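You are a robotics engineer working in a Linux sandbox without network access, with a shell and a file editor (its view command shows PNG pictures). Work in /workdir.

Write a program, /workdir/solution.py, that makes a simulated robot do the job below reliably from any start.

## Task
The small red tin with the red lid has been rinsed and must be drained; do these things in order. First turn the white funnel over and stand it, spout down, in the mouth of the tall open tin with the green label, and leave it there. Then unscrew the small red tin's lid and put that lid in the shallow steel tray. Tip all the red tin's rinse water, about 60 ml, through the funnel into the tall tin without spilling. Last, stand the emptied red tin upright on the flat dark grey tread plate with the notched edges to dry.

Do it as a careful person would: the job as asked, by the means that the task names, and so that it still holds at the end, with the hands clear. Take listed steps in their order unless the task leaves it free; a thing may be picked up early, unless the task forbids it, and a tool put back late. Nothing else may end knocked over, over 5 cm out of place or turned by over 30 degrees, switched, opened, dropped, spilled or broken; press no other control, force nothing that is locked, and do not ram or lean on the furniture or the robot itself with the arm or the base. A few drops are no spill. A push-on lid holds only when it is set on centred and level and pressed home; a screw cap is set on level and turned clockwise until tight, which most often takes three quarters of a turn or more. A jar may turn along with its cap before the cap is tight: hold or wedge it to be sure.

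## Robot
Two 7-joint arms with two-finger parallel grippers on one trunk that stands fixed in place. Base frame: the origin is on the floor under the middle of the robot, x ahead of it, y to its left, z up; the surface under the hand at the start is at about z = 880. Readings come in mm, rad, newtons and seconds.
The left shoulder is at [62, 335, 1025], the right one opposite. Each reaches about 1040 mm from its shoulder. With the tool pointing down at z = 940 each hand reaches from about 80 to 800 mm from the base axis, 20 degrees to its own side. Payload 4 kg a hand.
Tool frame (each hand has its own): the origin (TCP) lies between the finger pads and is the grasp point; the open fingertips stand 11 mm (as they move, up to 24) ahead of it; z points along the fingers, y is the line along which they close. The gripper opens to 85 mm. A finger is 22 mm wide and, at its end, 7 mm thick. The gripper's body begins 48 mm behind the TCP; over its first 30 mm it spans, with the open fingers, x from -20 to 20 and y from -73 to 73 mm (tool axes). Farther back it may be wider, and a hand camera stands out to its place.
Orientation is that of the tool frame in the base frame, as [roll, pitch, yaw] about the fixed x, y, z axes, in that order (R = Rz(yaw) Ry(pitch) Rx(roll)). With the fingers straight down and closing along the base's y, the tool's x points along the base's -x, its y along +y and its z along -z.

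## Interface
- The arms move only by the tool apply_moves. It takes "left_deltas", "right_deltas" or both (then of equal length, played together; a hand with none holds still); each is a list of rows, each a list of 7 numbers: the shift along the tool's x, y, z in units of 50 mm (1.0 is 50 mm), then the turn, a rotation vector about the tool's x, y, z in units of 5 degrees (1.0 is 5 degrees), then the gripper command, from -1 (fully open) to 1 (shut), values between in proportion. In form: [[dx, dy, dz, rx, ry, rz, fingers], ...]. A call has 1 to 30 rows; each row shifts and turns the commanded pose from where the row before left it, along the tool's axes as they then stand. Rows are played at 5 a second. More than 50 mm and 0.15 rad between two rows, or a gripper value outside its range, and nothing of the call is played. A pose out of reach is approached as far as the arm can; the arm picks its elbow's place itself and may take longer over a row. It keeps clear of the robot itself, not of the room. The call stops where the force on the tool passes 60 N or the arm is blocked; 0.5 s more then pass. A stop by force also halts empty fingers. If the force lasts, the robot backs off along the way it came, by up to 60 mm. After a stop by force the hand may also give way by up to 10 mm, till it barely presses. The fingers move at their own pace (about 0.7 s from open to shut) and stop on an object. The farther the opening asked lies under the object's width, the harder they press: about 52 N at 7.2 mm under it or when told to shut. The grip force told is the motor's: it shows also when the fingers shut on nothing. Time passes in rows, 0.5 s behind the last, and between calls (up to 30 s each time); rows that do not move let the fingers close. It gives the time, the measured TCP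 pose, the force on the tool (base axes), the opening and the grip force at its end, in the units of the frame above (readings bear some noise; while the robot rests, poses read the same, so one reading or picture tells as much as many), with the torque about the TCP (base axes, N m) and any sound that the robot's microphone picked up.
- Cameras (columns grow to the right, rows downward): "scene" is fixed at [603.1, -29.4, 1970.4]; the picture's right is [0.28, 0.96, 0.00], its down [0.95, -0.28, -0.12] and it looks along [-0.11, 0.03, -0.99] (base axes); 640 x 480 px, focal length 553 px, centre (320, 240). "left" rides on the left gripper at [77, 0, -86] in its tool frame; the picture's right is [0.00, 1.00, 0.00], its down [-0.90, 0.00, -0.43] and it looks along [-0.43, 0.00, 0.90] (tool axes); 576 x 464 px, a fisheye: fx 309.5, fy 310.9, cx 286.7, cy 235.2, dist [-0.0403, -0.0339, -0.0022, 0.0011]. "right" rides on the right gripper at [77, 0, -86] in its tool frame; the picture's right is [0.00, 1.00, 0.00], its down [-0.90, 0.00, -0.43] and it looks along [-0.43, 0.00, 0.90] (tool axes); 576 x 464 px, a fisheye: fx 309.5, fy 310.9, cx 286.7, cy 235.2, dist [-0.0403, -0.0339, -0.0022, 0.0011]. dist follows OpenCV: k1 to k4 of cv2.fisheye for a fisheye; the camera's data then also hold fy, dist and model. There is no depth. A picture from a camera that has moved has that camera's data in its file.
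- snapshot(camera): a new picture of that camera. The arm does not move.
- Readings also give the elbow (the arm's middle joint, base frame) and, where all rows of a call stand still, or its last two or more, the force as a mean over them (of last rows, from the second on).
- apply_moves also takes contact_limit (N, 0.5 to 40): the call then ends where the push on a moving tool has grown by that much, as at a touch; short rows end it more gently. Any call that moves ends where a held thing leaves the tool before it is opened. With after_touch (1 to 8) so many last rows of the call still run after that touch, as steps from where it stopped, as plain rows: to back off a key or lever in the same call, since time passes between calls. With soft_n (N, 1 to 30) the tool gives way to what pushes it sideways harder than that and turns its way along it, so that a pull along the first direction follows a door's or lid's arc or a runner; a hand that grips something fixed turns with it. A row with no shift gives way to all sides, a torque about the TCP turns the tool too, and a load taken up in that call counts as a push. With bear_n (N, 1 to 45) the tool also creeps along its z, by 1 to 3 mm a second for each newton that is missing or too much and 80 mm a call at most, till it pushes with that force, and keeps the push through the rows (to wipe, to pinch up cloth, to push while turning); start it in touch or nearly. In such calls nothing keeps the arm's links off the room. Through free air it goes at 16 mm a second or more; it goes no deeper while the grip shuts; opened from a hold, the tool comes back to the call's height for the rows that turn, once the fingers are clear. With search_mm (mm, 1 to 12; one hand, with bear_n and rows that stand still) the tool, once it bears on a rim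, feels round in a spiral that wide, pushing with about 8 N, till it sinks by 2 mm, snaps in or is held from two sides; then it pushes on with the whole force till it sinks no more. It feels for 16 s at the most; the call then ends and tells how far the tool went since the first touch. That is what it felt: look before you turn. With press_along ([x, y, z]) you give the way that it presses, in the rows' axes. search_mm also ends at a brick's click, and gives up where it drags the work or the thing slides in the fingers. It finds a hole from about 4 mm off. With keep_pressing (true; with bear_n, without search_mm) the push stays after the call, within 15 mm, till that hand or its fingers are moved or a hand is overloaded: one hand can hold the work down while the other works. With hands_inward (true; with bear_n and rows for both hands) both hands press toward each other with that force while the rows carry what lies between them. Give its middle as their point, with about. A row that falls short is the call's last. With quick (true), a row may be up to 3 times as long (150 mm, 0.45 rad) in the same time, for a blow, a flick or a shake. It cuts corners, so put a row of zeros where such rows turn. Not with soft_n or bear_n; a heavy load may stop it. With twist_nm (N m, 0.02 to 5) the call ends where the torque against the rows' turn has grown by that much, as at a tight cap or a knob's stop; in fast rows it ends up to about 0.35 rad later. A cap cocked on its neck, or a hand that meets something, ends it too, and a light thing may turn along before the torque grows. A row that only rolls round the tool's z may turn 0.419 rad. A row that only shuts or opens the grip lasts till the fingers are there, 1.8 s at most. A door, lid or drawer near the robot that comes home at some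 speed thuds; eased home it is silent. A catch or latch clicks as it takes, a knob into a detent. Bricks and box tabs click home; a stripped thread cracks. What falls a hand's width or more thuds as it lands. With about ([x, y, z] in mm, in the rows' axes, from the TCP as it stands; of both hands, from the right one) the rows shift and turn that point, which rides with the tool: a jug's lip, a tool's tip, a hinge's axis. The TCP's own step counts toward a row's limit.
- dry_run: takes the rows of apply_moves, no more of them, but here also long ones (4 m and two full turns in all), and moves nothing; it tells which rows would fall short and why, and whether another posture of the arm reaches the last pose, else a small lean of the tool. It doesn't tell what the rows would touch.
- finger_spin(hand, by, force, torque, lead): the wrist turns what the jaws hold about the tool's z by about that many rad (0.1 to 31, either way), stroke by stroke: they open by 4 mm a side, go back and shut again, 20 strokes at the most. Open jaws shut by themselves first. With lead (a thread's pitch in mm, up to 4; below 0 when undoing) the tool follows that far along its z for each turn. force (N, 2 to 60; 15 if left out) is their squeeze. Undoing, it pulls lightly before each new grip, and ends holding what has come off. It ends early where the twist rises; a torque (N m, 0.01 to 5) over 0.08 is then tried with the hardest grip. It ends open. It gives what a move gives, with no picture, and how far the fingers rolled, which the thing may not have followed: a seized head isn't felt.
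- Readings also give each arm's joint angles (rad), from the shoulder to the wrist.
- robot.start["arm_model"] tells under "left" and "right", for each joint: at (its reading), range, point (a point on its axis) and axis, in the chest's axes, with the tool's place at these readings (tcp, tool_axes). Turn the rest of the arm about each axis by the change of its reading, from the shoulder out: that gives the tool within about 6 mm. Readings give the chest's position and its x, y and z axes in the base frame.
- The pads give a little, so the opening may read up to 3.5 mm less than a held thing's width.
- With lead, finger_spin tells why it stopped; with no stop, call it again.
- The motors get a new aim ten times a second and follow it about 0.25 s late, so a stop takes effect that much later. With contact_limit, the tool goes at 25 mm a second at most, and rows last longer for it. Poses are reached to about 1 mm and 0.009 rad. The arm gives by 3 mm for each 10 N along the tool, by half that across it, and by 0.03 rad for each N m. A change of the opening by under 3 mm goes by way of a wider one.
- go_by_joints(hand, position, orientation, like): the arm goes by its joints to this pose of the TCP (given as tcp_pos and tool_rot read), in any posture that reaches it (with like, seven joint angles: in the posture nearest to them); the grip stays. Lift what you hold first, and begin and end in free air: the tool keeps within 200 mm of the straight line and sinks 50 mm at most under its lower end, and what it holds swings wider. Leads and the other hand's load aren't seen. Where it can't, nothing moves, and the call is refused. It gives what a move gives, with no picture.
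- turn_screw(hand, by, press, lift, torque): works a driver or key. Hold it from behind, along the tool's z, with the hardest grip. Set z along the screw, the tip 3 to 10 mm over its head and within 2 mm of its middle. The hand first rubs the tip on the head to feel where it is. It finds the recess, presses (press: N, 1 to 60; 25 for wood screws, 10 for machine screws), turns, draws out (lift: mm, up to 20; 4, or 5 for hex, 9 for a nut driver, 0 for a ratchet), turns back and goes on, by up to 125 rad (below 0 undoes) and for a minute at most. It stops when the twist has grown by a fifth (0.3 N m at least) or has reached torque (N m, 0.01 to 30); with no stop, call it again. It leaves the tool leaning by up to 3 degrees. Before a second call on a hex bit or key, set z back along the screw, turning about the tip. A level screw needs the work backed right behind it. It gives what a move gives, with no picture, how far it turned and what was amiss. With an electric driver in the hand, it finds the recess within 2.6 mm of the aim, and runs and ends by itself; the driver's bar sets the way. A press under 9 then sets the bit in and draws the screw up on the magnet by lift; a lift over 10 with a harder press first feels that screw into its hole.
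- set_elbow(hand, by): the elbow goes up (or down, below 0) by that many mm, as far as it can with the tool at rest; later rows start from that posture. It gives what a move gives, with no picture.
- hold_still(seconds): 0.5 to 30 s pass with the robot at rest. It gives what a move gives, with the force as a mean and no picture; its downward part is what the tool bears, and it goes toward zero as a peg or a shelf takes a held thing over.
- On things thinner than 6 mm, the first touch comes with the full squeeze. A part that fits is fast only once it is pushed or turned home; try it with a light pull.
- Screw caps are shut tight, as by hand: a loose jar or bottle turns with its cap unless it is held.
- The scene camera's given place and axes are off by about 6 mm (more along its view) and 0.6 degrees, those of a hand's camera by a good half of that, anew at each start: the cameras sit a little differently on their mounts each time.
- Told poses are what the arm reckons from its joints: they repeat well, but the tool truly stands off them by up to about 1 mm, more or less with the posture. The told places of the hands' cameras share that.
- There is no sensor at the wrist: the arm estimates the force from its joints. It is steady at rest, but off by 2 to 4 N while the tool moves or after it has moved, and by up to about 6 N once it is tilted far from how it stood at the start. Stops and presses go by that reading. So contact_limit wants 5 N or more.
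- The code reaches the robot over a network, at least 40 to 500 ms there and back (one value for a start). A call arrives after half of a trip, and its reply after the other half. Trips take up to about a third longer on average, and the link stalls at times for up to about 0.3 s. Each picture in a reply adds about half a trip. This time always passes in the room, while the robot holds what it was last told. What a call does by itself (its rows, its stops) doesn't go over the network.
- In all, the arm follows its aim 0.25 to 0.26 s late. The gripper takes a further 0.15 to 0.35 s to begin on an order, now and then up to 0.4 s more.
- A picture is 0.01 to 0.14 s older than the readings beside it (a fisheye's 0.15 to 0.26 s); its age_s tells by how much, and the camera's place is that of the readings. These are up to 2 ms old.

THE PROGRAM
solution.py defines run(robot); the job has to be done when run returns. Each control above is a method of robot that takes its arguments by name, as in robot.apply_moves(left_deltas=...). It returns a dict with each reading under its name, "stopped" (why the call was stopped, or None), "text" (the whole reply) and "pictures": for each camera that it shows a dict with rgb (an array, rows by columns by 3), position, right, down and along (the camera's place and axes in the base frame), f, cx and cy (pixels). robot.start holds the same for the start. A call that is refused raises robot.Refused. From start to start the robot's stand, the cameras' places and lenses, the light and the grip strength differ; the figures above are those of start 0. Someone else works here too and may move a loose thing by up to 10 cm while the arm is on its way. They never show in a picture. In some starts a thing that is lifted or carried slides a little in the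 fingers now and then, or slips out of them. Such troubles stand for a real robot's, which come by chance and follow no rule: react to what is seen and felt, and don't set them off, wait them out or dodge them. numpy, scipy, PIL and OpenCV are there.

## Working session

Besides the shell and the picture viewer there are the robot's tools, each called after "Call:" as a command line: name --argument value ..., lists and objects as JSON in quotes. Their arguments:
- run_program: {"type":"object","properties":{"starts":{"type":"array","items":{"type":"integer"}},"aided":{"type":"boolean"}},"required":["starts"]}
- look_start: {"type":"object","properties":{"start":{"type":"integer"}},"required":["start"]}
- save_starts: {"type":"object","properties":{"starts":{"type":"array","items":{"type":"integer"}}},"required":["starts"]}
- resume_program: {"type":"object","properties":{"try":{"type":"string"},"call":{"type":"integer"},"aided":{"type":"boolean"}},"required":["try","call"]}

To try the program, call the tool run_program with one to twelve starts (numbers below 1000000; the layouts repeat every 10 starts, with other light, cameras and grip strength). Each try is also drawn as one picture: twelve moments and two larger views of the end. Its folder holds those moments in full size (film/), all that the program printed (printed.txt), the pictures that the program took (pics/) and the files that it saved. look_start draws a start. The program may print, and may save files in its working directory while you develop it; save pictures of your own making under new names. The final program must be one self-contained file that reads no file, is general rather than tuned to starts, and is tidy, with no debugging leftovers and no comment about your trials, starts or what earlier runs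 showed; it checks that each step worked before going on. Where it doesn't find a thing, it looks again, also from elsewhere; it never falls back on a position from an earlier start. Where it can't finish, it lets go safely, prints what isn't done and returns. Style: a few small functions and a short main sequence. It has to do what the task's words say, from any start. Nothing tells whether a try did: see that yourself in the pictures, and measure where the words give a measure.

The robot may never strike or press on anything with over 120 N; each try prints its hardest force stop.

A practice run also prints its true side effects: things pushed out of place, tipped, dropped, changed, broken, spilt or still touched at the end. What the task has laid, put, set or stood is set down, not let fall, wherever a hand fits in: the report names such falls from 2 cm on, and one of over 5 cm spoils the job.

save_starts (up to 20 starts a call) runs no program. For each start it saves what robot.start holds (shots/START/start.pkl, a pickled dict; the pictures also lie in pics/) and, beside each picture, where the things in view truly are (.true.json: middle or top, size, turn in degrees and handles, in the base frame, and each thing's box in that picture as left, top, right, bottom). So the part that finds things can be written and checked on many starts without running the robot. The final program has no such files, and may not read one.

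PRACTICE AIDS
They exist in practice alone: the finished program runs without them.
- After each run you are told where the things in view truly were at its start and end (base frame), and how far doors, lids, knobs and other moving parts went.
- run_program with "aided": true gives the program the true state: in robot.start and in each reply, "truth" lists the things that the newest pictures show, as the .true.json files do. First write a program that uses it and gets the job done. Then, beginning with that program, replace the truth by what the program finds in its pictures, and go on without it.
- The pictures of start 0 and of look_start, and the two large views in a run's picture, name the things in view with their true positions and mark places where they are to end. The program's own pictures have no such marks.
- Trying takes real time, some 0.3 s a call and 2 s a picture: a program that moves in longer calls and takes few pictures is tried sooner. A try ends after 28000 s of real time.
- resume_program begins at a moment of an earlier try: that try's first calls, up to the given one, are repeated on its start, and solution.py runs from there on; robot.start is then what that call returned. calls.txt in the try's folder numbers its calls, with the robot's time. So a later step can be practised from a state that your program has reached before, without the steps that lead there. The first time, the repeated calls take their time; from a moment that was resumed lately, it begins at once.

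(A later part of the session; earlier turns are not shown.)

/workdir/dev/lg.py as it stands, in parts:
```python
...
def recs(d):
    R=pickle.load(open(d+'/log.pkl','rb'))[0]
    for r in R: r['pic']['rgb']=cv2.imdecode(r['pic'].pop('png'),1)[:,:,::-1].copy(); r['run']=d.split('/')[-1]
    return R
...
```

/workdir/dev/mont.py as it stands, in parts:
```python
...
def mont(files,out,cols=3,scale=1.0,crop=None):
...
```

View /tmp/m.png

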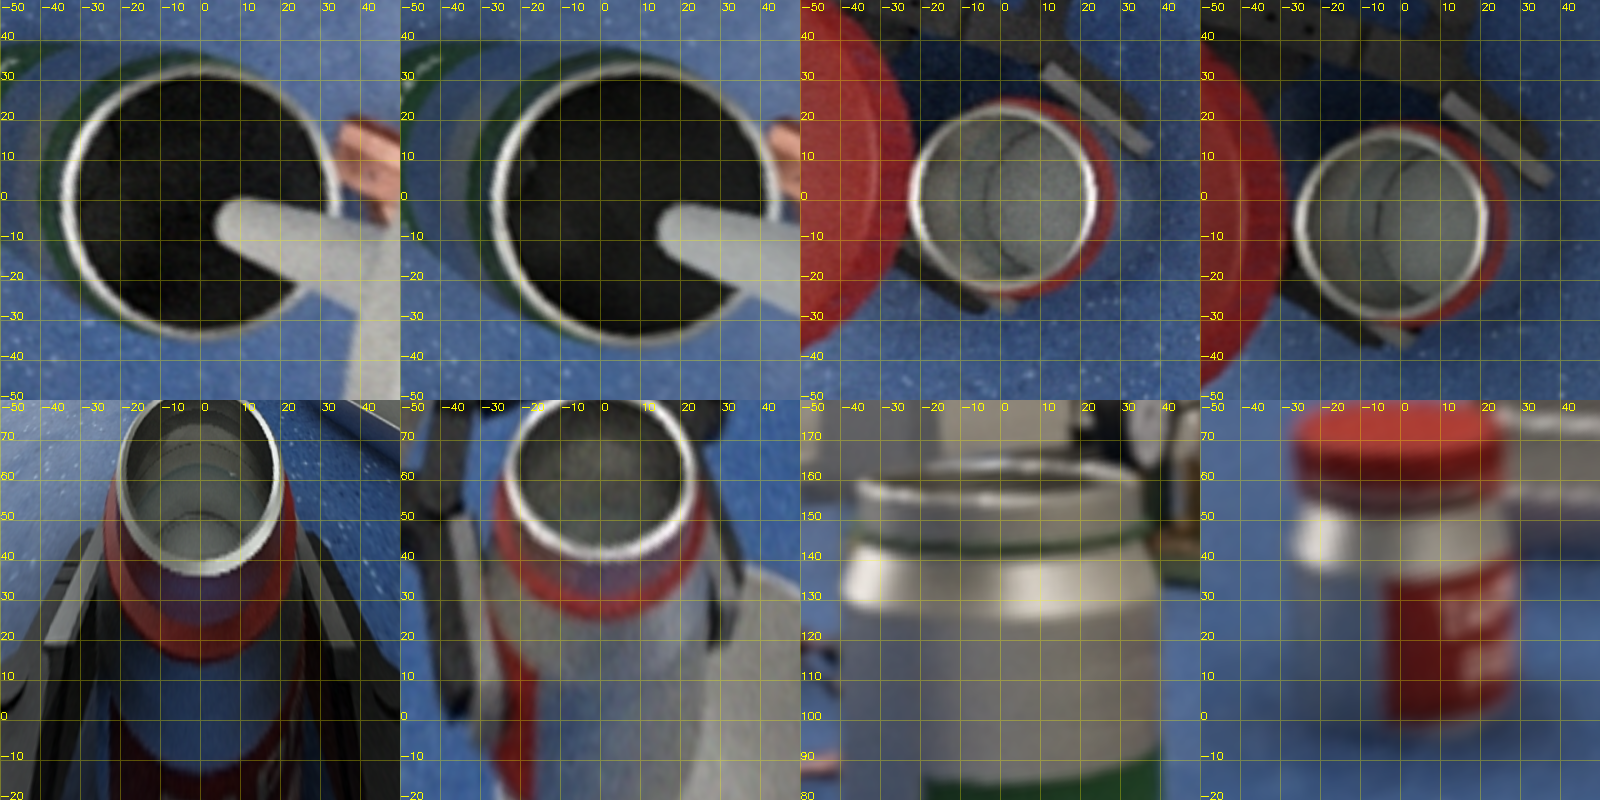

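```bash
cd /workdir; ls; ls dev; cat dev/base.py; cat dev/e6.py
```

```text
dev
pics
runs
shots
solution.py
start0
base.py
cam.py
e1.py
e2.py
e3.py
e4.py
e5.py
e6.py
e7.py
ev.py
k1.py
kin.py
lg.py
mont.py
import numpy as np, cv2
from scipy.spatial.transform import Rotation as Rot
UP=np.array([0,0,1.0])
def unit(v):
    v=np.asarray(v,float); return v/np.linalg.norm(v)
def turn(axis,deg): return Rot.from_rotvec(unit(axis)*np.radians(deg)).as_matrix()
def attitude(heading,pitch,roll=0.0):
    h,p=np.radians([heading,pitch])
    z=np.array([np.cos(p)*np.cos(h),np.cos(p)*np.sin(h),-np.sin(p)])
    x=np.array([np.sin(p)*np.cos(h),np.sin(p)*np.sin(h),np.cos(p)])
    return np.column_stack([x,np.cross(z,x),z])@turn(UP,roll)
def grip_cmd(w): return float(np.clip(1-2*w/85.0,-1,1))
class Rig:
    def __init__(s,robot):
        s.robot=robot; s.now=dict(robot.start); s.grip={'left':-1.0,'right':-1.0}
    def call(s,name,**kw):
        r=getattr(s.robot,name)(**kw); s.now.update(r); return r
    def pose(s,h):
        return np.array(s.now[h+'_tcp_pos'],float),Rot.from_euler('xyz',s.now[h+'_tool_rot']).as_matrix()
    def rows(s,h,path,step,ang):
        p,R=s.pose(h); out=[]
        for q,Q in path:
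            q=np.asarray(q,float); w=Rot.from_matrix(R.T@Q).as_rotvec()
            n=int(max(1,np.ceil(np.linalg.norm(q-p)/step),np.ceil(np.linalg.norm(w)/ang)))
            d=(q-p)/n
            for i in range(n):
                out.append([*(R.T@d/50),*(np.degrees(w/n)/5),s.grip[h]]); R=R@Rot.from_rotvec(w/n).as_matrix()
            p=q
        return [[float(v) for v in r] for r in out]
    def move(s,h,p,R=None,step=40,ang=0.14,**kw):
        R=s.pose(h)[1] if R is None else R
        return s.path(h,[(p,R)],step,ang,**kw)
    def path(s,h,path,step=40,ang=0.14,**kw):
        rows=s.rows(h,path,step,ang)
        for i in range(0,len(rows),30):
            r=s.call('apply_moves',**{h+'_deltas':rows[i:i+30]},**kw)
            if r['stopped']: break
        return r
    def fingers(s,h,w):
        s.grip[h]=grip_cmd(w)
        return s.call('apply_moves',**{h+'_deltas':[[0,0,0,0,0,0,s.grip[h]]]})
    def look(s,c): return s.call('snapshot',camera=c)['pictures'][c]
    def joints(s,h,p,R,like=None):
        kw={} if like is None else {'like':[float(v) for v in like]}
        return s.call('go_by_joints',hand=h,position=[float(v) for v in p],orientation=[float(v) for v in Rot.from_matrix(R).as_euler('xyz')],**kw)
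    def show(s,tag,h):
        print(tag,h,'t',s.now['t'],s.now[h+'_tcp_pos'],s.now[h+'_tool_rot'],'q',s.now[h+'_joint angles'],'el',s.now[h+'_elbow'],'F',s.now[h+'_ft_force'],'T',s.now[h+'_ft_torque'],'o',s.now[h+'_opening'],s.now[h+'_grasp_force'])
import pickle, warnings
warnings.simplefilter('ignore')
KEEP={'funnel':'funnel','steam oil tin':'tall','tapping paste tin':'red','tread plate':'plate','steel parts tray':'tray'}
class Log(Rig):
    def __init__(s,robot):
        super().__init__(robot); s.tr={}; s.recs=[]; s.n=0; s.ev=[]; s.upd(robot.start,'start')
    def upd(s,r,name):
        for t in r.get('truth',[]):
            k=KEEP.get(t['name']) or ('lid' if t['name']=='lid' and t['size'][0]<60 else None)
            if k: s.tr[k]=t
        s.ev.append((s.n,name,s.now['t'],{k:(t['centre'],t['yaw'],t['tilt']) for k,t in s.tr.items()},{k:v for k,v in s.now.items() if k.startswith(('left_','right_'))},r.get('stopped'),{k:v for k,v in r.items() if 'sound' in k}))
    def call(s,name,**kw):
        r=super().call(name,**kw); s.n+=1; s.upd(r,name); return r
    def shot(s,c,tag):
        p=dict(s.look(c)); p['png']=cv2.imencode('.png',p.pop('rgb')[:,:,::-1])[1]
        s.recs.append(dict(tag=tag,cam=c,pic=p,truth=dict(s.tr),now={k:v for k,v in s.now.items() if k.startswith(('left_','right_'))}))
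    def at(s,k): return np.array(s.tr[k]['centre'],float)*[1,1,0]
def job(g):
    Z=lambda z:np.array([0,0,z],float)
    def fun():
        y=np.radians(g.tr['funnel']['yaw']); return g.at('funnel')-10*np.array([np.cos(y),np.sin(y),0])
    g.joints('left',fun()+Z(1130),attitude(-90,90),[0.03,0.4,-0.2,1.58,0.09,1.17,1.31])
    g.fingers('left',50); g.shot('left','f_hover')
    for k in range(3):
        f=fun(); g.move('left',f+Z(1050)); g.shot('left','f_mid')
        if np.linalg.norm(f-fun())>4: continue
        g.move('left',f+Z(983),step=20,contact_limit=10); g.shot('left','f_low')
        if np.linalg.norm(f-fun())<4: break
        g.move('left',f+Z(1050))
    g.fingers('left',0)
    g.move('left',f+Z(1010),step=10); g.move('left',f+Z(1180)); g.shot('left','f_lifted')
    if g.now['left_opening']<8: return 'funnel lost at lift'
    g.joints('right',[400,-200,1230],attitude(70,0),[-0.36,0.44,-0.64,1.83,1.6,-1.18,-0.91])
    g.move('left',[540,130,1230],attitude(-90,0)); g.shot('left','f_offer')
    if g.now['left_opening']<8: return 'funnel lost at offer'
    M=np.array([540,27,1230.]); n=np.array([0,1.,0]); o=np.array([-1.,0,0]); a=np.radians(24)
    z=n*np.cos(a)-o*np.sin(a); rim=M+o*55; R=attitude(66,0)
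    g.fingers('right',45)
    g.move('right',rim-90*z,R); g.shot('right','f_pre'); g.shot('scene','f_pre')
    g.move('right',rim-2*z,R,step=15); g.shot('right','f_in')
    g.fingers('right',0); g.fingers('left',50)
    g.move('left',[540,230,1230]); g.shot('right','f_taken')
    g.move('left',[540,290,1280],attitude(-90,20))
    Q=turn(UP,20)@turn([1,0,0],-90)
    def pose(Mw): return Mw+Q@(rim-2*z-M),Q@R
    for k in range(3):
        T=g.at('tall'); g.move('right',*pose(T+Z(1190))); g.shot('left','f_over'); g.shot('right','f_over')
        if np.linalg.norm(T-g.at('tall'))<4: break
    if g.now['right_opening']<2: return 'funnel lost over tin'
    g.move('right',*pose(T+Z(1100)),step=20,contact_limit=8)
    g.move('right',*pose(T+Z(1084)),step=5,contact_limit=8)
    g.fingers('right',22)
    p,R=g.pose('right'); g.move('right',p-80*R[:,2],step=15); g.shot('left','f_seated'); g.shot('right','f_seated'); g.shot('scene','f_seated')
    g.move('right',[450,-200,1250]); g.grip['right']=-1
    c=g.at('red')
    g.joints('right',c+Z(1200),attitude(-85,90),[0.64,0.43,0.28,1.6,-0.13,1.13,-1.9])
    g.move('right',c+Z(1080)); g.shot('right','r_hover'); c=g.at('red')
    g.move('right',c+[0,-190,1200],attitude(0,90)); g.shot('right','tray_high')
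    R=attitude(-40,22); f=attitude(-40,0)[:,2]
    g.joints('left',c+Z(1200)-16*f,R,[1.03,0.4,0.19,2.0,-0.05,-0.5,-0.13])
    g.fingers('left',85)
    for k in range(3):
        c=g.at('red'); p=c+Z(910)-6*f
        g.move('left',p+Z(90)-10*f); g.shot('left','r_above')
        if np.linalg.norm(c-g.at('red'))>4: continue
        g.move('left',p-10*f,step=20,contact_limit=10); g.shot('left','r_low')
        if np.linalg.norm(c-g.at('red'))<4: break
        g.move('left',p+Z(90)-10*f)
    g.move('left',p,step=10); g.fingers('left',0); g.shot('left','r_held')
    g.move('right',c+Z(1100),attitude(-85,90)); g.fingers('right',66); g.shot('right','r_over')
    c=c+Z(963); g.move('right',c,step=20); g.shot('right','r_lid')
    for k in range(7):
        g.move('right',c,attitude(-85,90)); g.fingers('right',0); c[2]+=1
        g.move('right',c,attitude(-5,90),ang=0.1)
        if k>=3:
            r=g.move('right',c+[0,0,10],step=2,contact_limit=8)
            if not r['stopped']: break
            g.move('right',c)
        g.fingers('right',66)
    g.move('right',c+[0,0,110],step=20); g.shot('right','lid_off'); g.shot('left','r_open')
    if g.now['right_opening']<40: return 'lid lost at lift'
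    for k in range(3):
        t=g.at('tray'); g.move('right',t+Z(1050),attitude(0,90)); g.shot('right','tray_over')
        if np.linalg.norm(t-g.at('tray'))<4: break
    if g.now['right_opening']<40: return 'lid lost over tray'
    g.move('right',t+Z(920),step=30); g.move('right',t+Z(895),step=3,contact_limit=6)
    g.fingers('right',64); g.move('right',t+Z(1100)); g.shot('right','lid_in')
    g.move('right',[560,-180,1250],attitude(75,40)); g.shot('right','f_watch')
    p,R=g.pose('left'); base=R.T@(g.at('red')+Z(g.tr['red']['centre'][2]-34)-p); axis=R.T@UP
    g.move('left',p+[0,0,30],step=10); g.shot('left','r_lift')
    if g.now['left_opening']<40: return 'tin lost at lift'
    g.move('left',p+[0,0,230],step=20)
    h=-60; f=attitude(h,0)[:,2]; l=np.cross(UP,f); R0=attitude(h,22)
    lip=base+68*axis+24*R0.T@l
    def pose(t):
        Q=turn(f,-t)@R0; z=1082+np.interp(t,[0,50],[90,55])
        return g.at('tall')+Z(z)-8*l-Q@lip,Q
    g.path('left',[pose(0)],step=20,ang=0.07); g.shot('right','p_0'); g.shot('left','p_0')
    if g.now['left_opening']<40: return 'tin lost over funnel'
    g.path('left',[pose(t) for t in range(5,50,5)]); g.shot('left','p_45')
    g.path('left',[pose(t) for t in range(50,92,2)]); g.shot('left','p_90')
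    g.path('left',[pose(t) for t in range(92,126,3)]); g.call('hold_still',seconds=3); g.shot('left','p_125')
    g.path('left',[pose(t) for t in range(120,-1,-5)])
    g.move('right',g.at('plate')+[-170,-230,1180],attitude(60,45)); g.shot('right','plate_watch')
    R1=attitude(-45,22)
    for k in range(3):
        P=g.at('plate'); q=P+Z(885)-R1@base
        g.path('left',[(q+[0,0,240],R1),(q+[0,0,80],R1)] if k==0 else [(q+[0,0,80],R1)]); g.shot('left','plate_over'); g.shot('right','plate_over'); g.shot('scene','plate_over')
        if np.linalg.norm(P-g.at('plate'))<4: break
    if g.now['left_opening']<40: return 'tin lost over plate'
    g.move('left',q+[0,0,12],step=20); g.move('left',q-[0,0,8],step=2,contact_limit=6)
    g.fingers('left',85); g.move('left',q+[0,0,150]-20*R1[:,2],step=20); g.shot('left','end'); g.shot('right','end')
    return 'done'
def run(robot):
    g=Log(robot)
    try:
        res=job(g)
        if res!='done':
            g.call('hold_still',seconds=2); g.shot('scene','lost'); g.shot('left','lost'); g.shot('right','lost')
    except robot.Refused as e: res='refused '+str(e)
    pickle.dump((g.recs,g.ev,res),open('log.pkl','wb'))
    print('\n'*3,res)
```

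```bash
cd /workdir; cat dev/cam.py dev/lg.py dev/mont.py dev/ev.py dev/kin.py; ls runs; ls runs/007_start1 runs/007_start1/pics | head -80; cat shots/3/pics/*scene*.true.json | head -120
```

```text
import numpy as np, cv2, json
def project(pic,P):
    d=np.asarray(P,float)-pic['position']
    x,y,z=d@pic['right'],d@pic['down'],d@pic['along']
    if pic.get('model')=='fisheye':
        r=np.hypot(x,y)+1e-9; t=np.arctan2(r,z); k=pic['dist']; t2=np.minimum(t,1.35)**2
        s=t*(1+t2*(k[0]+t2*(k[1]+t2*(k[2]+t2*k[3]))))/r
    else: s=1/np.maximum(z,1e-6)
    return np.stack([pic['cx']+pic['f']*x*s,pic['cy']+pic.get('fy',pic['f'])*y*s],-1)
def rays(pic,uv):
    uv=np.asarray(uv,float)
    x=(uv[...,0]-pic['cx'])/pic['f']; y=(uv[...,1]-pic['cy'])/pic.get('fy',pic['f'])
    if pic.get('model')=='fisheye':
        r=np.hypot(x,y)+1e-9; k=pic['dist']; t=r.copy()
        for _ in range(12):
            t2=np.minimum(t,1.35)**2; t=r/(1+t2*(k[0]+t2*(k[1]+t2*(k[2]+t2*k[3]))))
        x,y,z=x*np.sin(t)/r,y*np.sin(t)/r,np.cos(t)
    else: z=np.ones_like(x)
    d=x[...,None]*pic['right']+y[...,None]*pic['down']+z[...,None]*pic['along']
    return d/np.linalg.norm(d,axis=-1,keepdims=True)
def load(path):
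    path=path.replace('.png','').replace('.json','')
    d=json.load(open(path+'.json'))
    for k in ('position','right','down','along','dist'):
        if k in d: d[k]=np.array(d[k],float)
    d['rgb']=cv2.imread(path+'.png')[:,:,::-1].copy()
    return d
def ortho(pic,o,a,b,ar,br,s=3,grid=20):
    A,B=np.meshgrid(np.arange(ar[0],ar[1],1/s),np.arange(br[1],br[0],-1/s))
    P=np.array(o,float)+A[...,None]*np.array(a,float)+B[...,None]*np.array(b,float)
    uv=project(pic,P).astype(np.float32)
    im=cv2.remap(pic['rgb'],uv[...,0],uv[...,1],cv2.INTER_CUBIC)
    if grid:
        ov=im.copy()
        for v in range(int(np.ceil(ar[0]/grid)*grid),ar[1],grid):
            x=int((v-ar[0])*s); cv2.line(ov,(x,0),(x,im.shape[0]),(255,255,0),1)
        for v in range(int(np.ceil(br[0]/grid)*grid),br[1],grid):
            y=int((br[1]-v)*s); cv2.line(ov,(0,y),(im.shape[1],y),(255,255,0),1)
        im=cv2.addWeighted(im,.7,ov,.3,0)
        for v in range(int(np.ceil(ar[0]/grid)*grid),ar[1],grid): cv2.putText(im,str(v),(int((v-ar[0])*s)+1,10),0,.35,(255,255,0))
        for v in range(int(np.ceil(br[0]/grid)*grid),br[1],grid): cv2.putText(im,str(v),(0,int((br[1]-v)*s)-1),0,.35,(255,255,0))
    return im
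import pickle,cv2,numpy as np,glob
def recs(d):
    R=pickle.load(open(d+'/log.pkl','rb'))[0]
    for r in R: r['pic']['rgb']=cv2.imdecode(r['pic'].pop('png'),1)[:,:,::-1].copy(); r['run']=d.split('/')[-1]
    return R
def pick(pattern,*tags):
    return [r for d in sorted(glob.glob('/workdir/runs/'+pattern)) for r in recs(d) if r['tag']+':'+r['cam'] in tags]
import sys
from PIL import Image, ImageDraw
def mont(files,out,cols=3,scale=1.0,crop=None):
    ims=[]
    for f in files:
        im=Image.open(f).convert('RGB') if isinstance(f,str) else Image.fromarray(f)
        if crop: im=im.crop(crop)
        im=im.resize((int(im.width*scale),int(im.height*scale)),Image.BICUBIC)
        if isinstance(f,str): ImageDraw.Draw(im).text((3,3),'/'.join(f.split('/')[-3::2]),fill=(255,255,0))
        ims.append(im)
    w=max(i.width for i in ims); h=max(i.height for i in ims)
    W=Image.new('RGB',(w*min(cols,len(ims)),h*((len(ims)+cols-1)//cols)))
    for k,im in enumerate(ims): W.paste(im,((k%cols)*w,(k//cols)*h))
    W.save(out)
if __name__=='__main__':
    mont(sys.argv[4:],sys.argv[1],int(sys.argv[2]),float(sys.argv[3]))
import pickle,sys,numpy as np
from scipy.spatial.transform import Rotation as Rot
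def show(d,full=False):
    recs,ev,res=pickle.load(open(d+'/log.pkl','rb'))
    print('==',d,res)
    prev=None
    for n,name,t,tr,now,stop,snd in ev:
        rel={}
        for h in('left','right'):
            R=Rot.from_euler('xyz',now[h+'_tool_rot']).as_matrix(); p=np.array(now[h+'_tcp_pos'])
            for k in tr: rel[h,k]=R.T@(np.array(tr[k][0])-p)
        if prev:
            for k in tr:
                if k not in prev[0]: continue
                dw=np.linalg.norm(np.subtract(tr[k][0],prev[0][k][0]))
                held=[h for h in('left','right') if now[h+'_grasp_force']>20 and np.linalg.norm(prev[1][h,k])<90]
                dh=min([np.linalg.norm(rel[h,k]-prev[1][h,k]) for h in held] or [dw])
                if dh>3 and dw>2 and not(k=='lid' and not held): print(n,name,t,k,prev[0][k],'->',tr[k],'held',held,'d %.0f'%dh,[rel[h,k].round() for h in held],now['left_opening'],now['right_opening'])
        if stop or snd: print(n,name,t,'STOP',(stop or '')[:90],snd)
        if full and full[0]<=n<=full[1]: print('   ',n,name,t,now['left_tcp_pos'],now['right_tcp_pos'],now['right_tool_rot'],now['right_joint angles'])
        prev=(tr,rel)
if __name__=='__main__':
    for d in sys.argv[1:]: show(d)
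class Arm:
    def __init__(s,start,hand):
        m=start['arm_model'][hand]; C=np.array(start['chest axes']).T; o=np.array(start['chest position'])
        s.at=np.array(m['at']); s.low,s.high=np.array(m['range']).T
        s.points=np.array(m['point'])@C.T+o; s.axes=np.array([unit(C@a) for a in m['axis']])
        s.tcp=C@m['tcp']+o; s.tool=C@np.array(m['tool_axes']).T
    def chain(s,q):
        R,t=np.eye(3),np.zeros(3); P=[];A=[]
        for p,a,d in zip(s.points,s.axes,q-s.at):
            P.append(R@p+t); A.append(R@a)
            Q=cv2.Rodrigues(a*d)[0]; t=t+R@(p-Q@p); R=R@Q
        return R@s.tcp+t,R@s.tool,np.array(P),np.array(A)
    def solve(s,p,R,q,rounds=40,ease=0.0):
        q=np.array(q,float); mid=(s.low+s.high)/2; half=(s.high-s.low)/2
        for i in range(rounds):
            t,Q,P,A=s.chain(q)
            e=np.r_[(p-t)/300,cv2.Rodrigues(R@Q.T)[0].ravel()]
            err=np.linalg.norm(e)
            if err<2e-3 and (not ease or i>rounds-8): return q
            J=np.vstack([np.cross(A,t-P).T/300,A.T])
            Ji=J.T@np.linalg.inv(J@J.T+1e-3*np.eye(6))
            d=Ji@e
            if ease and i<rounds-8:
                g=-((q-mid)/half)**7*ease+0.15*ease*np.r_[np.cross(A[:3],P[3]-P[:3])[:,2]/420,0,0,0,0]
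                d+=g-Ji@(J@g)
            q=np.clip(q+d*min(1,0.4/(np.abs(d).max()+1e-9)),s.low,s.high)
        return None
    def margin(s,q): return float(np.minimum(q-s.low,s.high-q).min())
002_start0
003_start0
004_start0
005_start0
006_start0
007_start1
007_start2
007_start3
007_start4
007_start5
007_start6
008_start10
008_start11
008_start12
008_start13
008_start14
008_start7
008_start8
008_start9
009_start10
010_start5
runs/007_start1:
calls.txt
film
film.png
log.pkl
pics
printed.txt
solution.py

runs/007_start1/pics:
000_left.json
000_left.png
000_right.json
000_right.png
000_scene.json
000_scene.png
004_left.json
004_left.png
006_left.json
006_left.png
009_left.json
009_left.png
014_left.json
014_left.png
018_left.json
018_left.png
022_right.json
022_right.png
023_scene.json
023_scene.png
025_right.json
025_right.png
030_right.json
030_right.png
034_left.json
034_left.png
035_right.json
035_right.png
042_left.json
042_left.png
043_right.json
043_right.png
044_scene.json
044_scene.png
049_right.json
049_right.png
051_right.json
051_right.png
057_left.json
057_left.png
060_left.json
060_left.png
063_left.json
063_left.png
067_right.json
067_right.png
069_right.json
069_right.png
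092_right.json
092_right.png
093_left.json
093_left.png
095_right.json
095_right.png
101_right.json
101_right.png
104_right.json
104_right.png
106_left.json
106_left.png
110_right.json
110_right.png
111_left.json
111_left.png
113_left.json
113_left.png
115_left.json
115_left.png
119_left.json
119_left.png
{"time_s": 0.0, "things": [{"name": "funnel", "centre": [500.0, 240.0, 942.0], "size": [135.0, 115.0, 125.0], "yaw": -90.0, "tilt": 0, "foot_top_z": [880.0, 1005.0], "box": [399, 192, 465, 248]}, {"name": "steam oil tin", "centre": [550.0, 50.0, 959.0], "size": [80.0, 80.0, 158.0], "yaw": -90.0, "tilt": 0, "foot_top_z": [880.0, 1038.0], "box": [330, 240, 377, 292]}, {"name": "tapping paste tin", "centre": [470.0, -130.0, 914.0], "size": [56.0, 56.0, 68.0], "yaw": -90.0, "tilt": 0, "foot_top_z": [880.0, 948.0], "box": [238, 249, 267, 275]}, {"name": "tread plate", "centre": [801.0, 93.0, 883.0], "size": [154.0, 131.0, 5.0], "yaw": -90.0, "tilt": 0, "foot_top_z": [880.0, 885.0], "box": [368, 346, 460, 432]}, {"name": "lid", "centre": [470.0, -130.0, 946.0], "size": [53.0, 53.0, 10.0], "yaw": -90.0, "tilt": 0, "foot_top_z": [941.0, 951.0], "box": [235, 242, 263, 271]}, {"name": "lid", "centre": [420.0, 130.0, 885.0], "size": [76.0, 76.0, 10.0], "yaw": -90.0, "tilt": 0, "foot_top_z": [880.0, 890.0], "box": [349, 182, 387, 219]}, {"name": "steel parts tray", "centre": [450.0, -320.0, 891.0], "size": [150.0, 100.0, 22.0], "yaw": -90.0, "tilt": 0, "foot_top_z": [880.0, 902.0], "box": [114, 246, 200, 314]}]}
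```

View /workdir/start0/pics/000_scene.png

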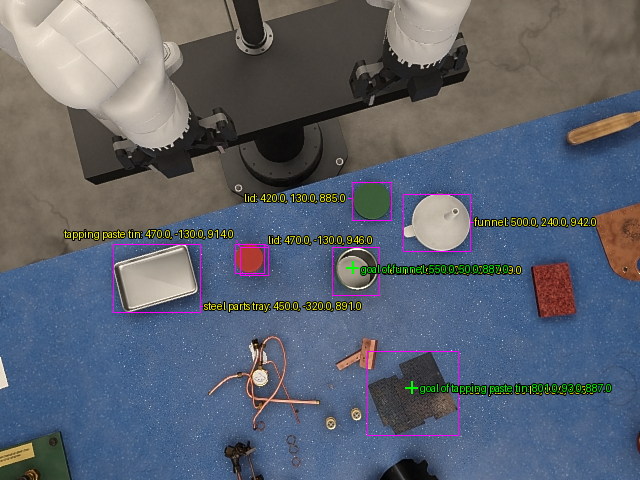

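```bash
cd /workdir/dev; cat > v1.py <<'E'
from lg import *; from mont import mont
R=recs('/workdir/runs/007_start3')
print([(r['tag'],r['cam']) for r in R])
mont([r['pic']['rgb'] for r in R[:20]],'/tmp/a.png',5,0.62)
mont([r['pic']['rgb'] for r in R[20:]],'/tmp/b.png',5,0.62)
E
python v1.py; python -c "
from mont import mont
mont(['/workdir/shots/%d/pics/000_scene.png'%i for i in range(20)],'/tmp/c.png',5,0.6)"; ls ../shots/3 ../shots/3/pics
```

```text
[('f_hover', 'left'), ('f_mid', 'left'), ('f_low', 'left'), ('f_lifted', 'left'), ('f_offer', 'left'), ('f_pre', 'right'), ('f_pre', 'scene'), ('f_in', 'right'), ('f_taken', 'right'), ('f_over', 'left'), ('f_over', 'right'), ('f_seated', 'left'), ('f_seated', 'right'), ('f_seated', 'scene'), ('r_hover', 'right'), ('tray_high', 'right'), ('r_above', 'left'), ('r_low', 'left'), ('r_held', 'left'), ('r_over', 'right'), ('r_lid', 'right'), ('lid_off', 'right'), ('r_open', 'left'), ('tray_over', 'right'), ('lid_in', 'right'), ('f_watch', 'right'), ('r_lift', 'left'), ('p_0', 'right'), ('p_0', 'left'), ('p_45', 'left'), ('p_90', 'left'), ('p_125', 'left'), ('plate_watch', 'right'), ('plate_over', 'left'), ('plate_over', 'right'), ('plate_over', 'scene'), ('end', 'left'), ('end', 'right')]
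../shots/3:
pics
start.pkl

../shots/3/pics:
000_left.json
000_left.png
000_left.true.json
000_right.json
000_right.png
000_right.true.json
000_scene.json
000_scene.png
000_scene.true.json
```

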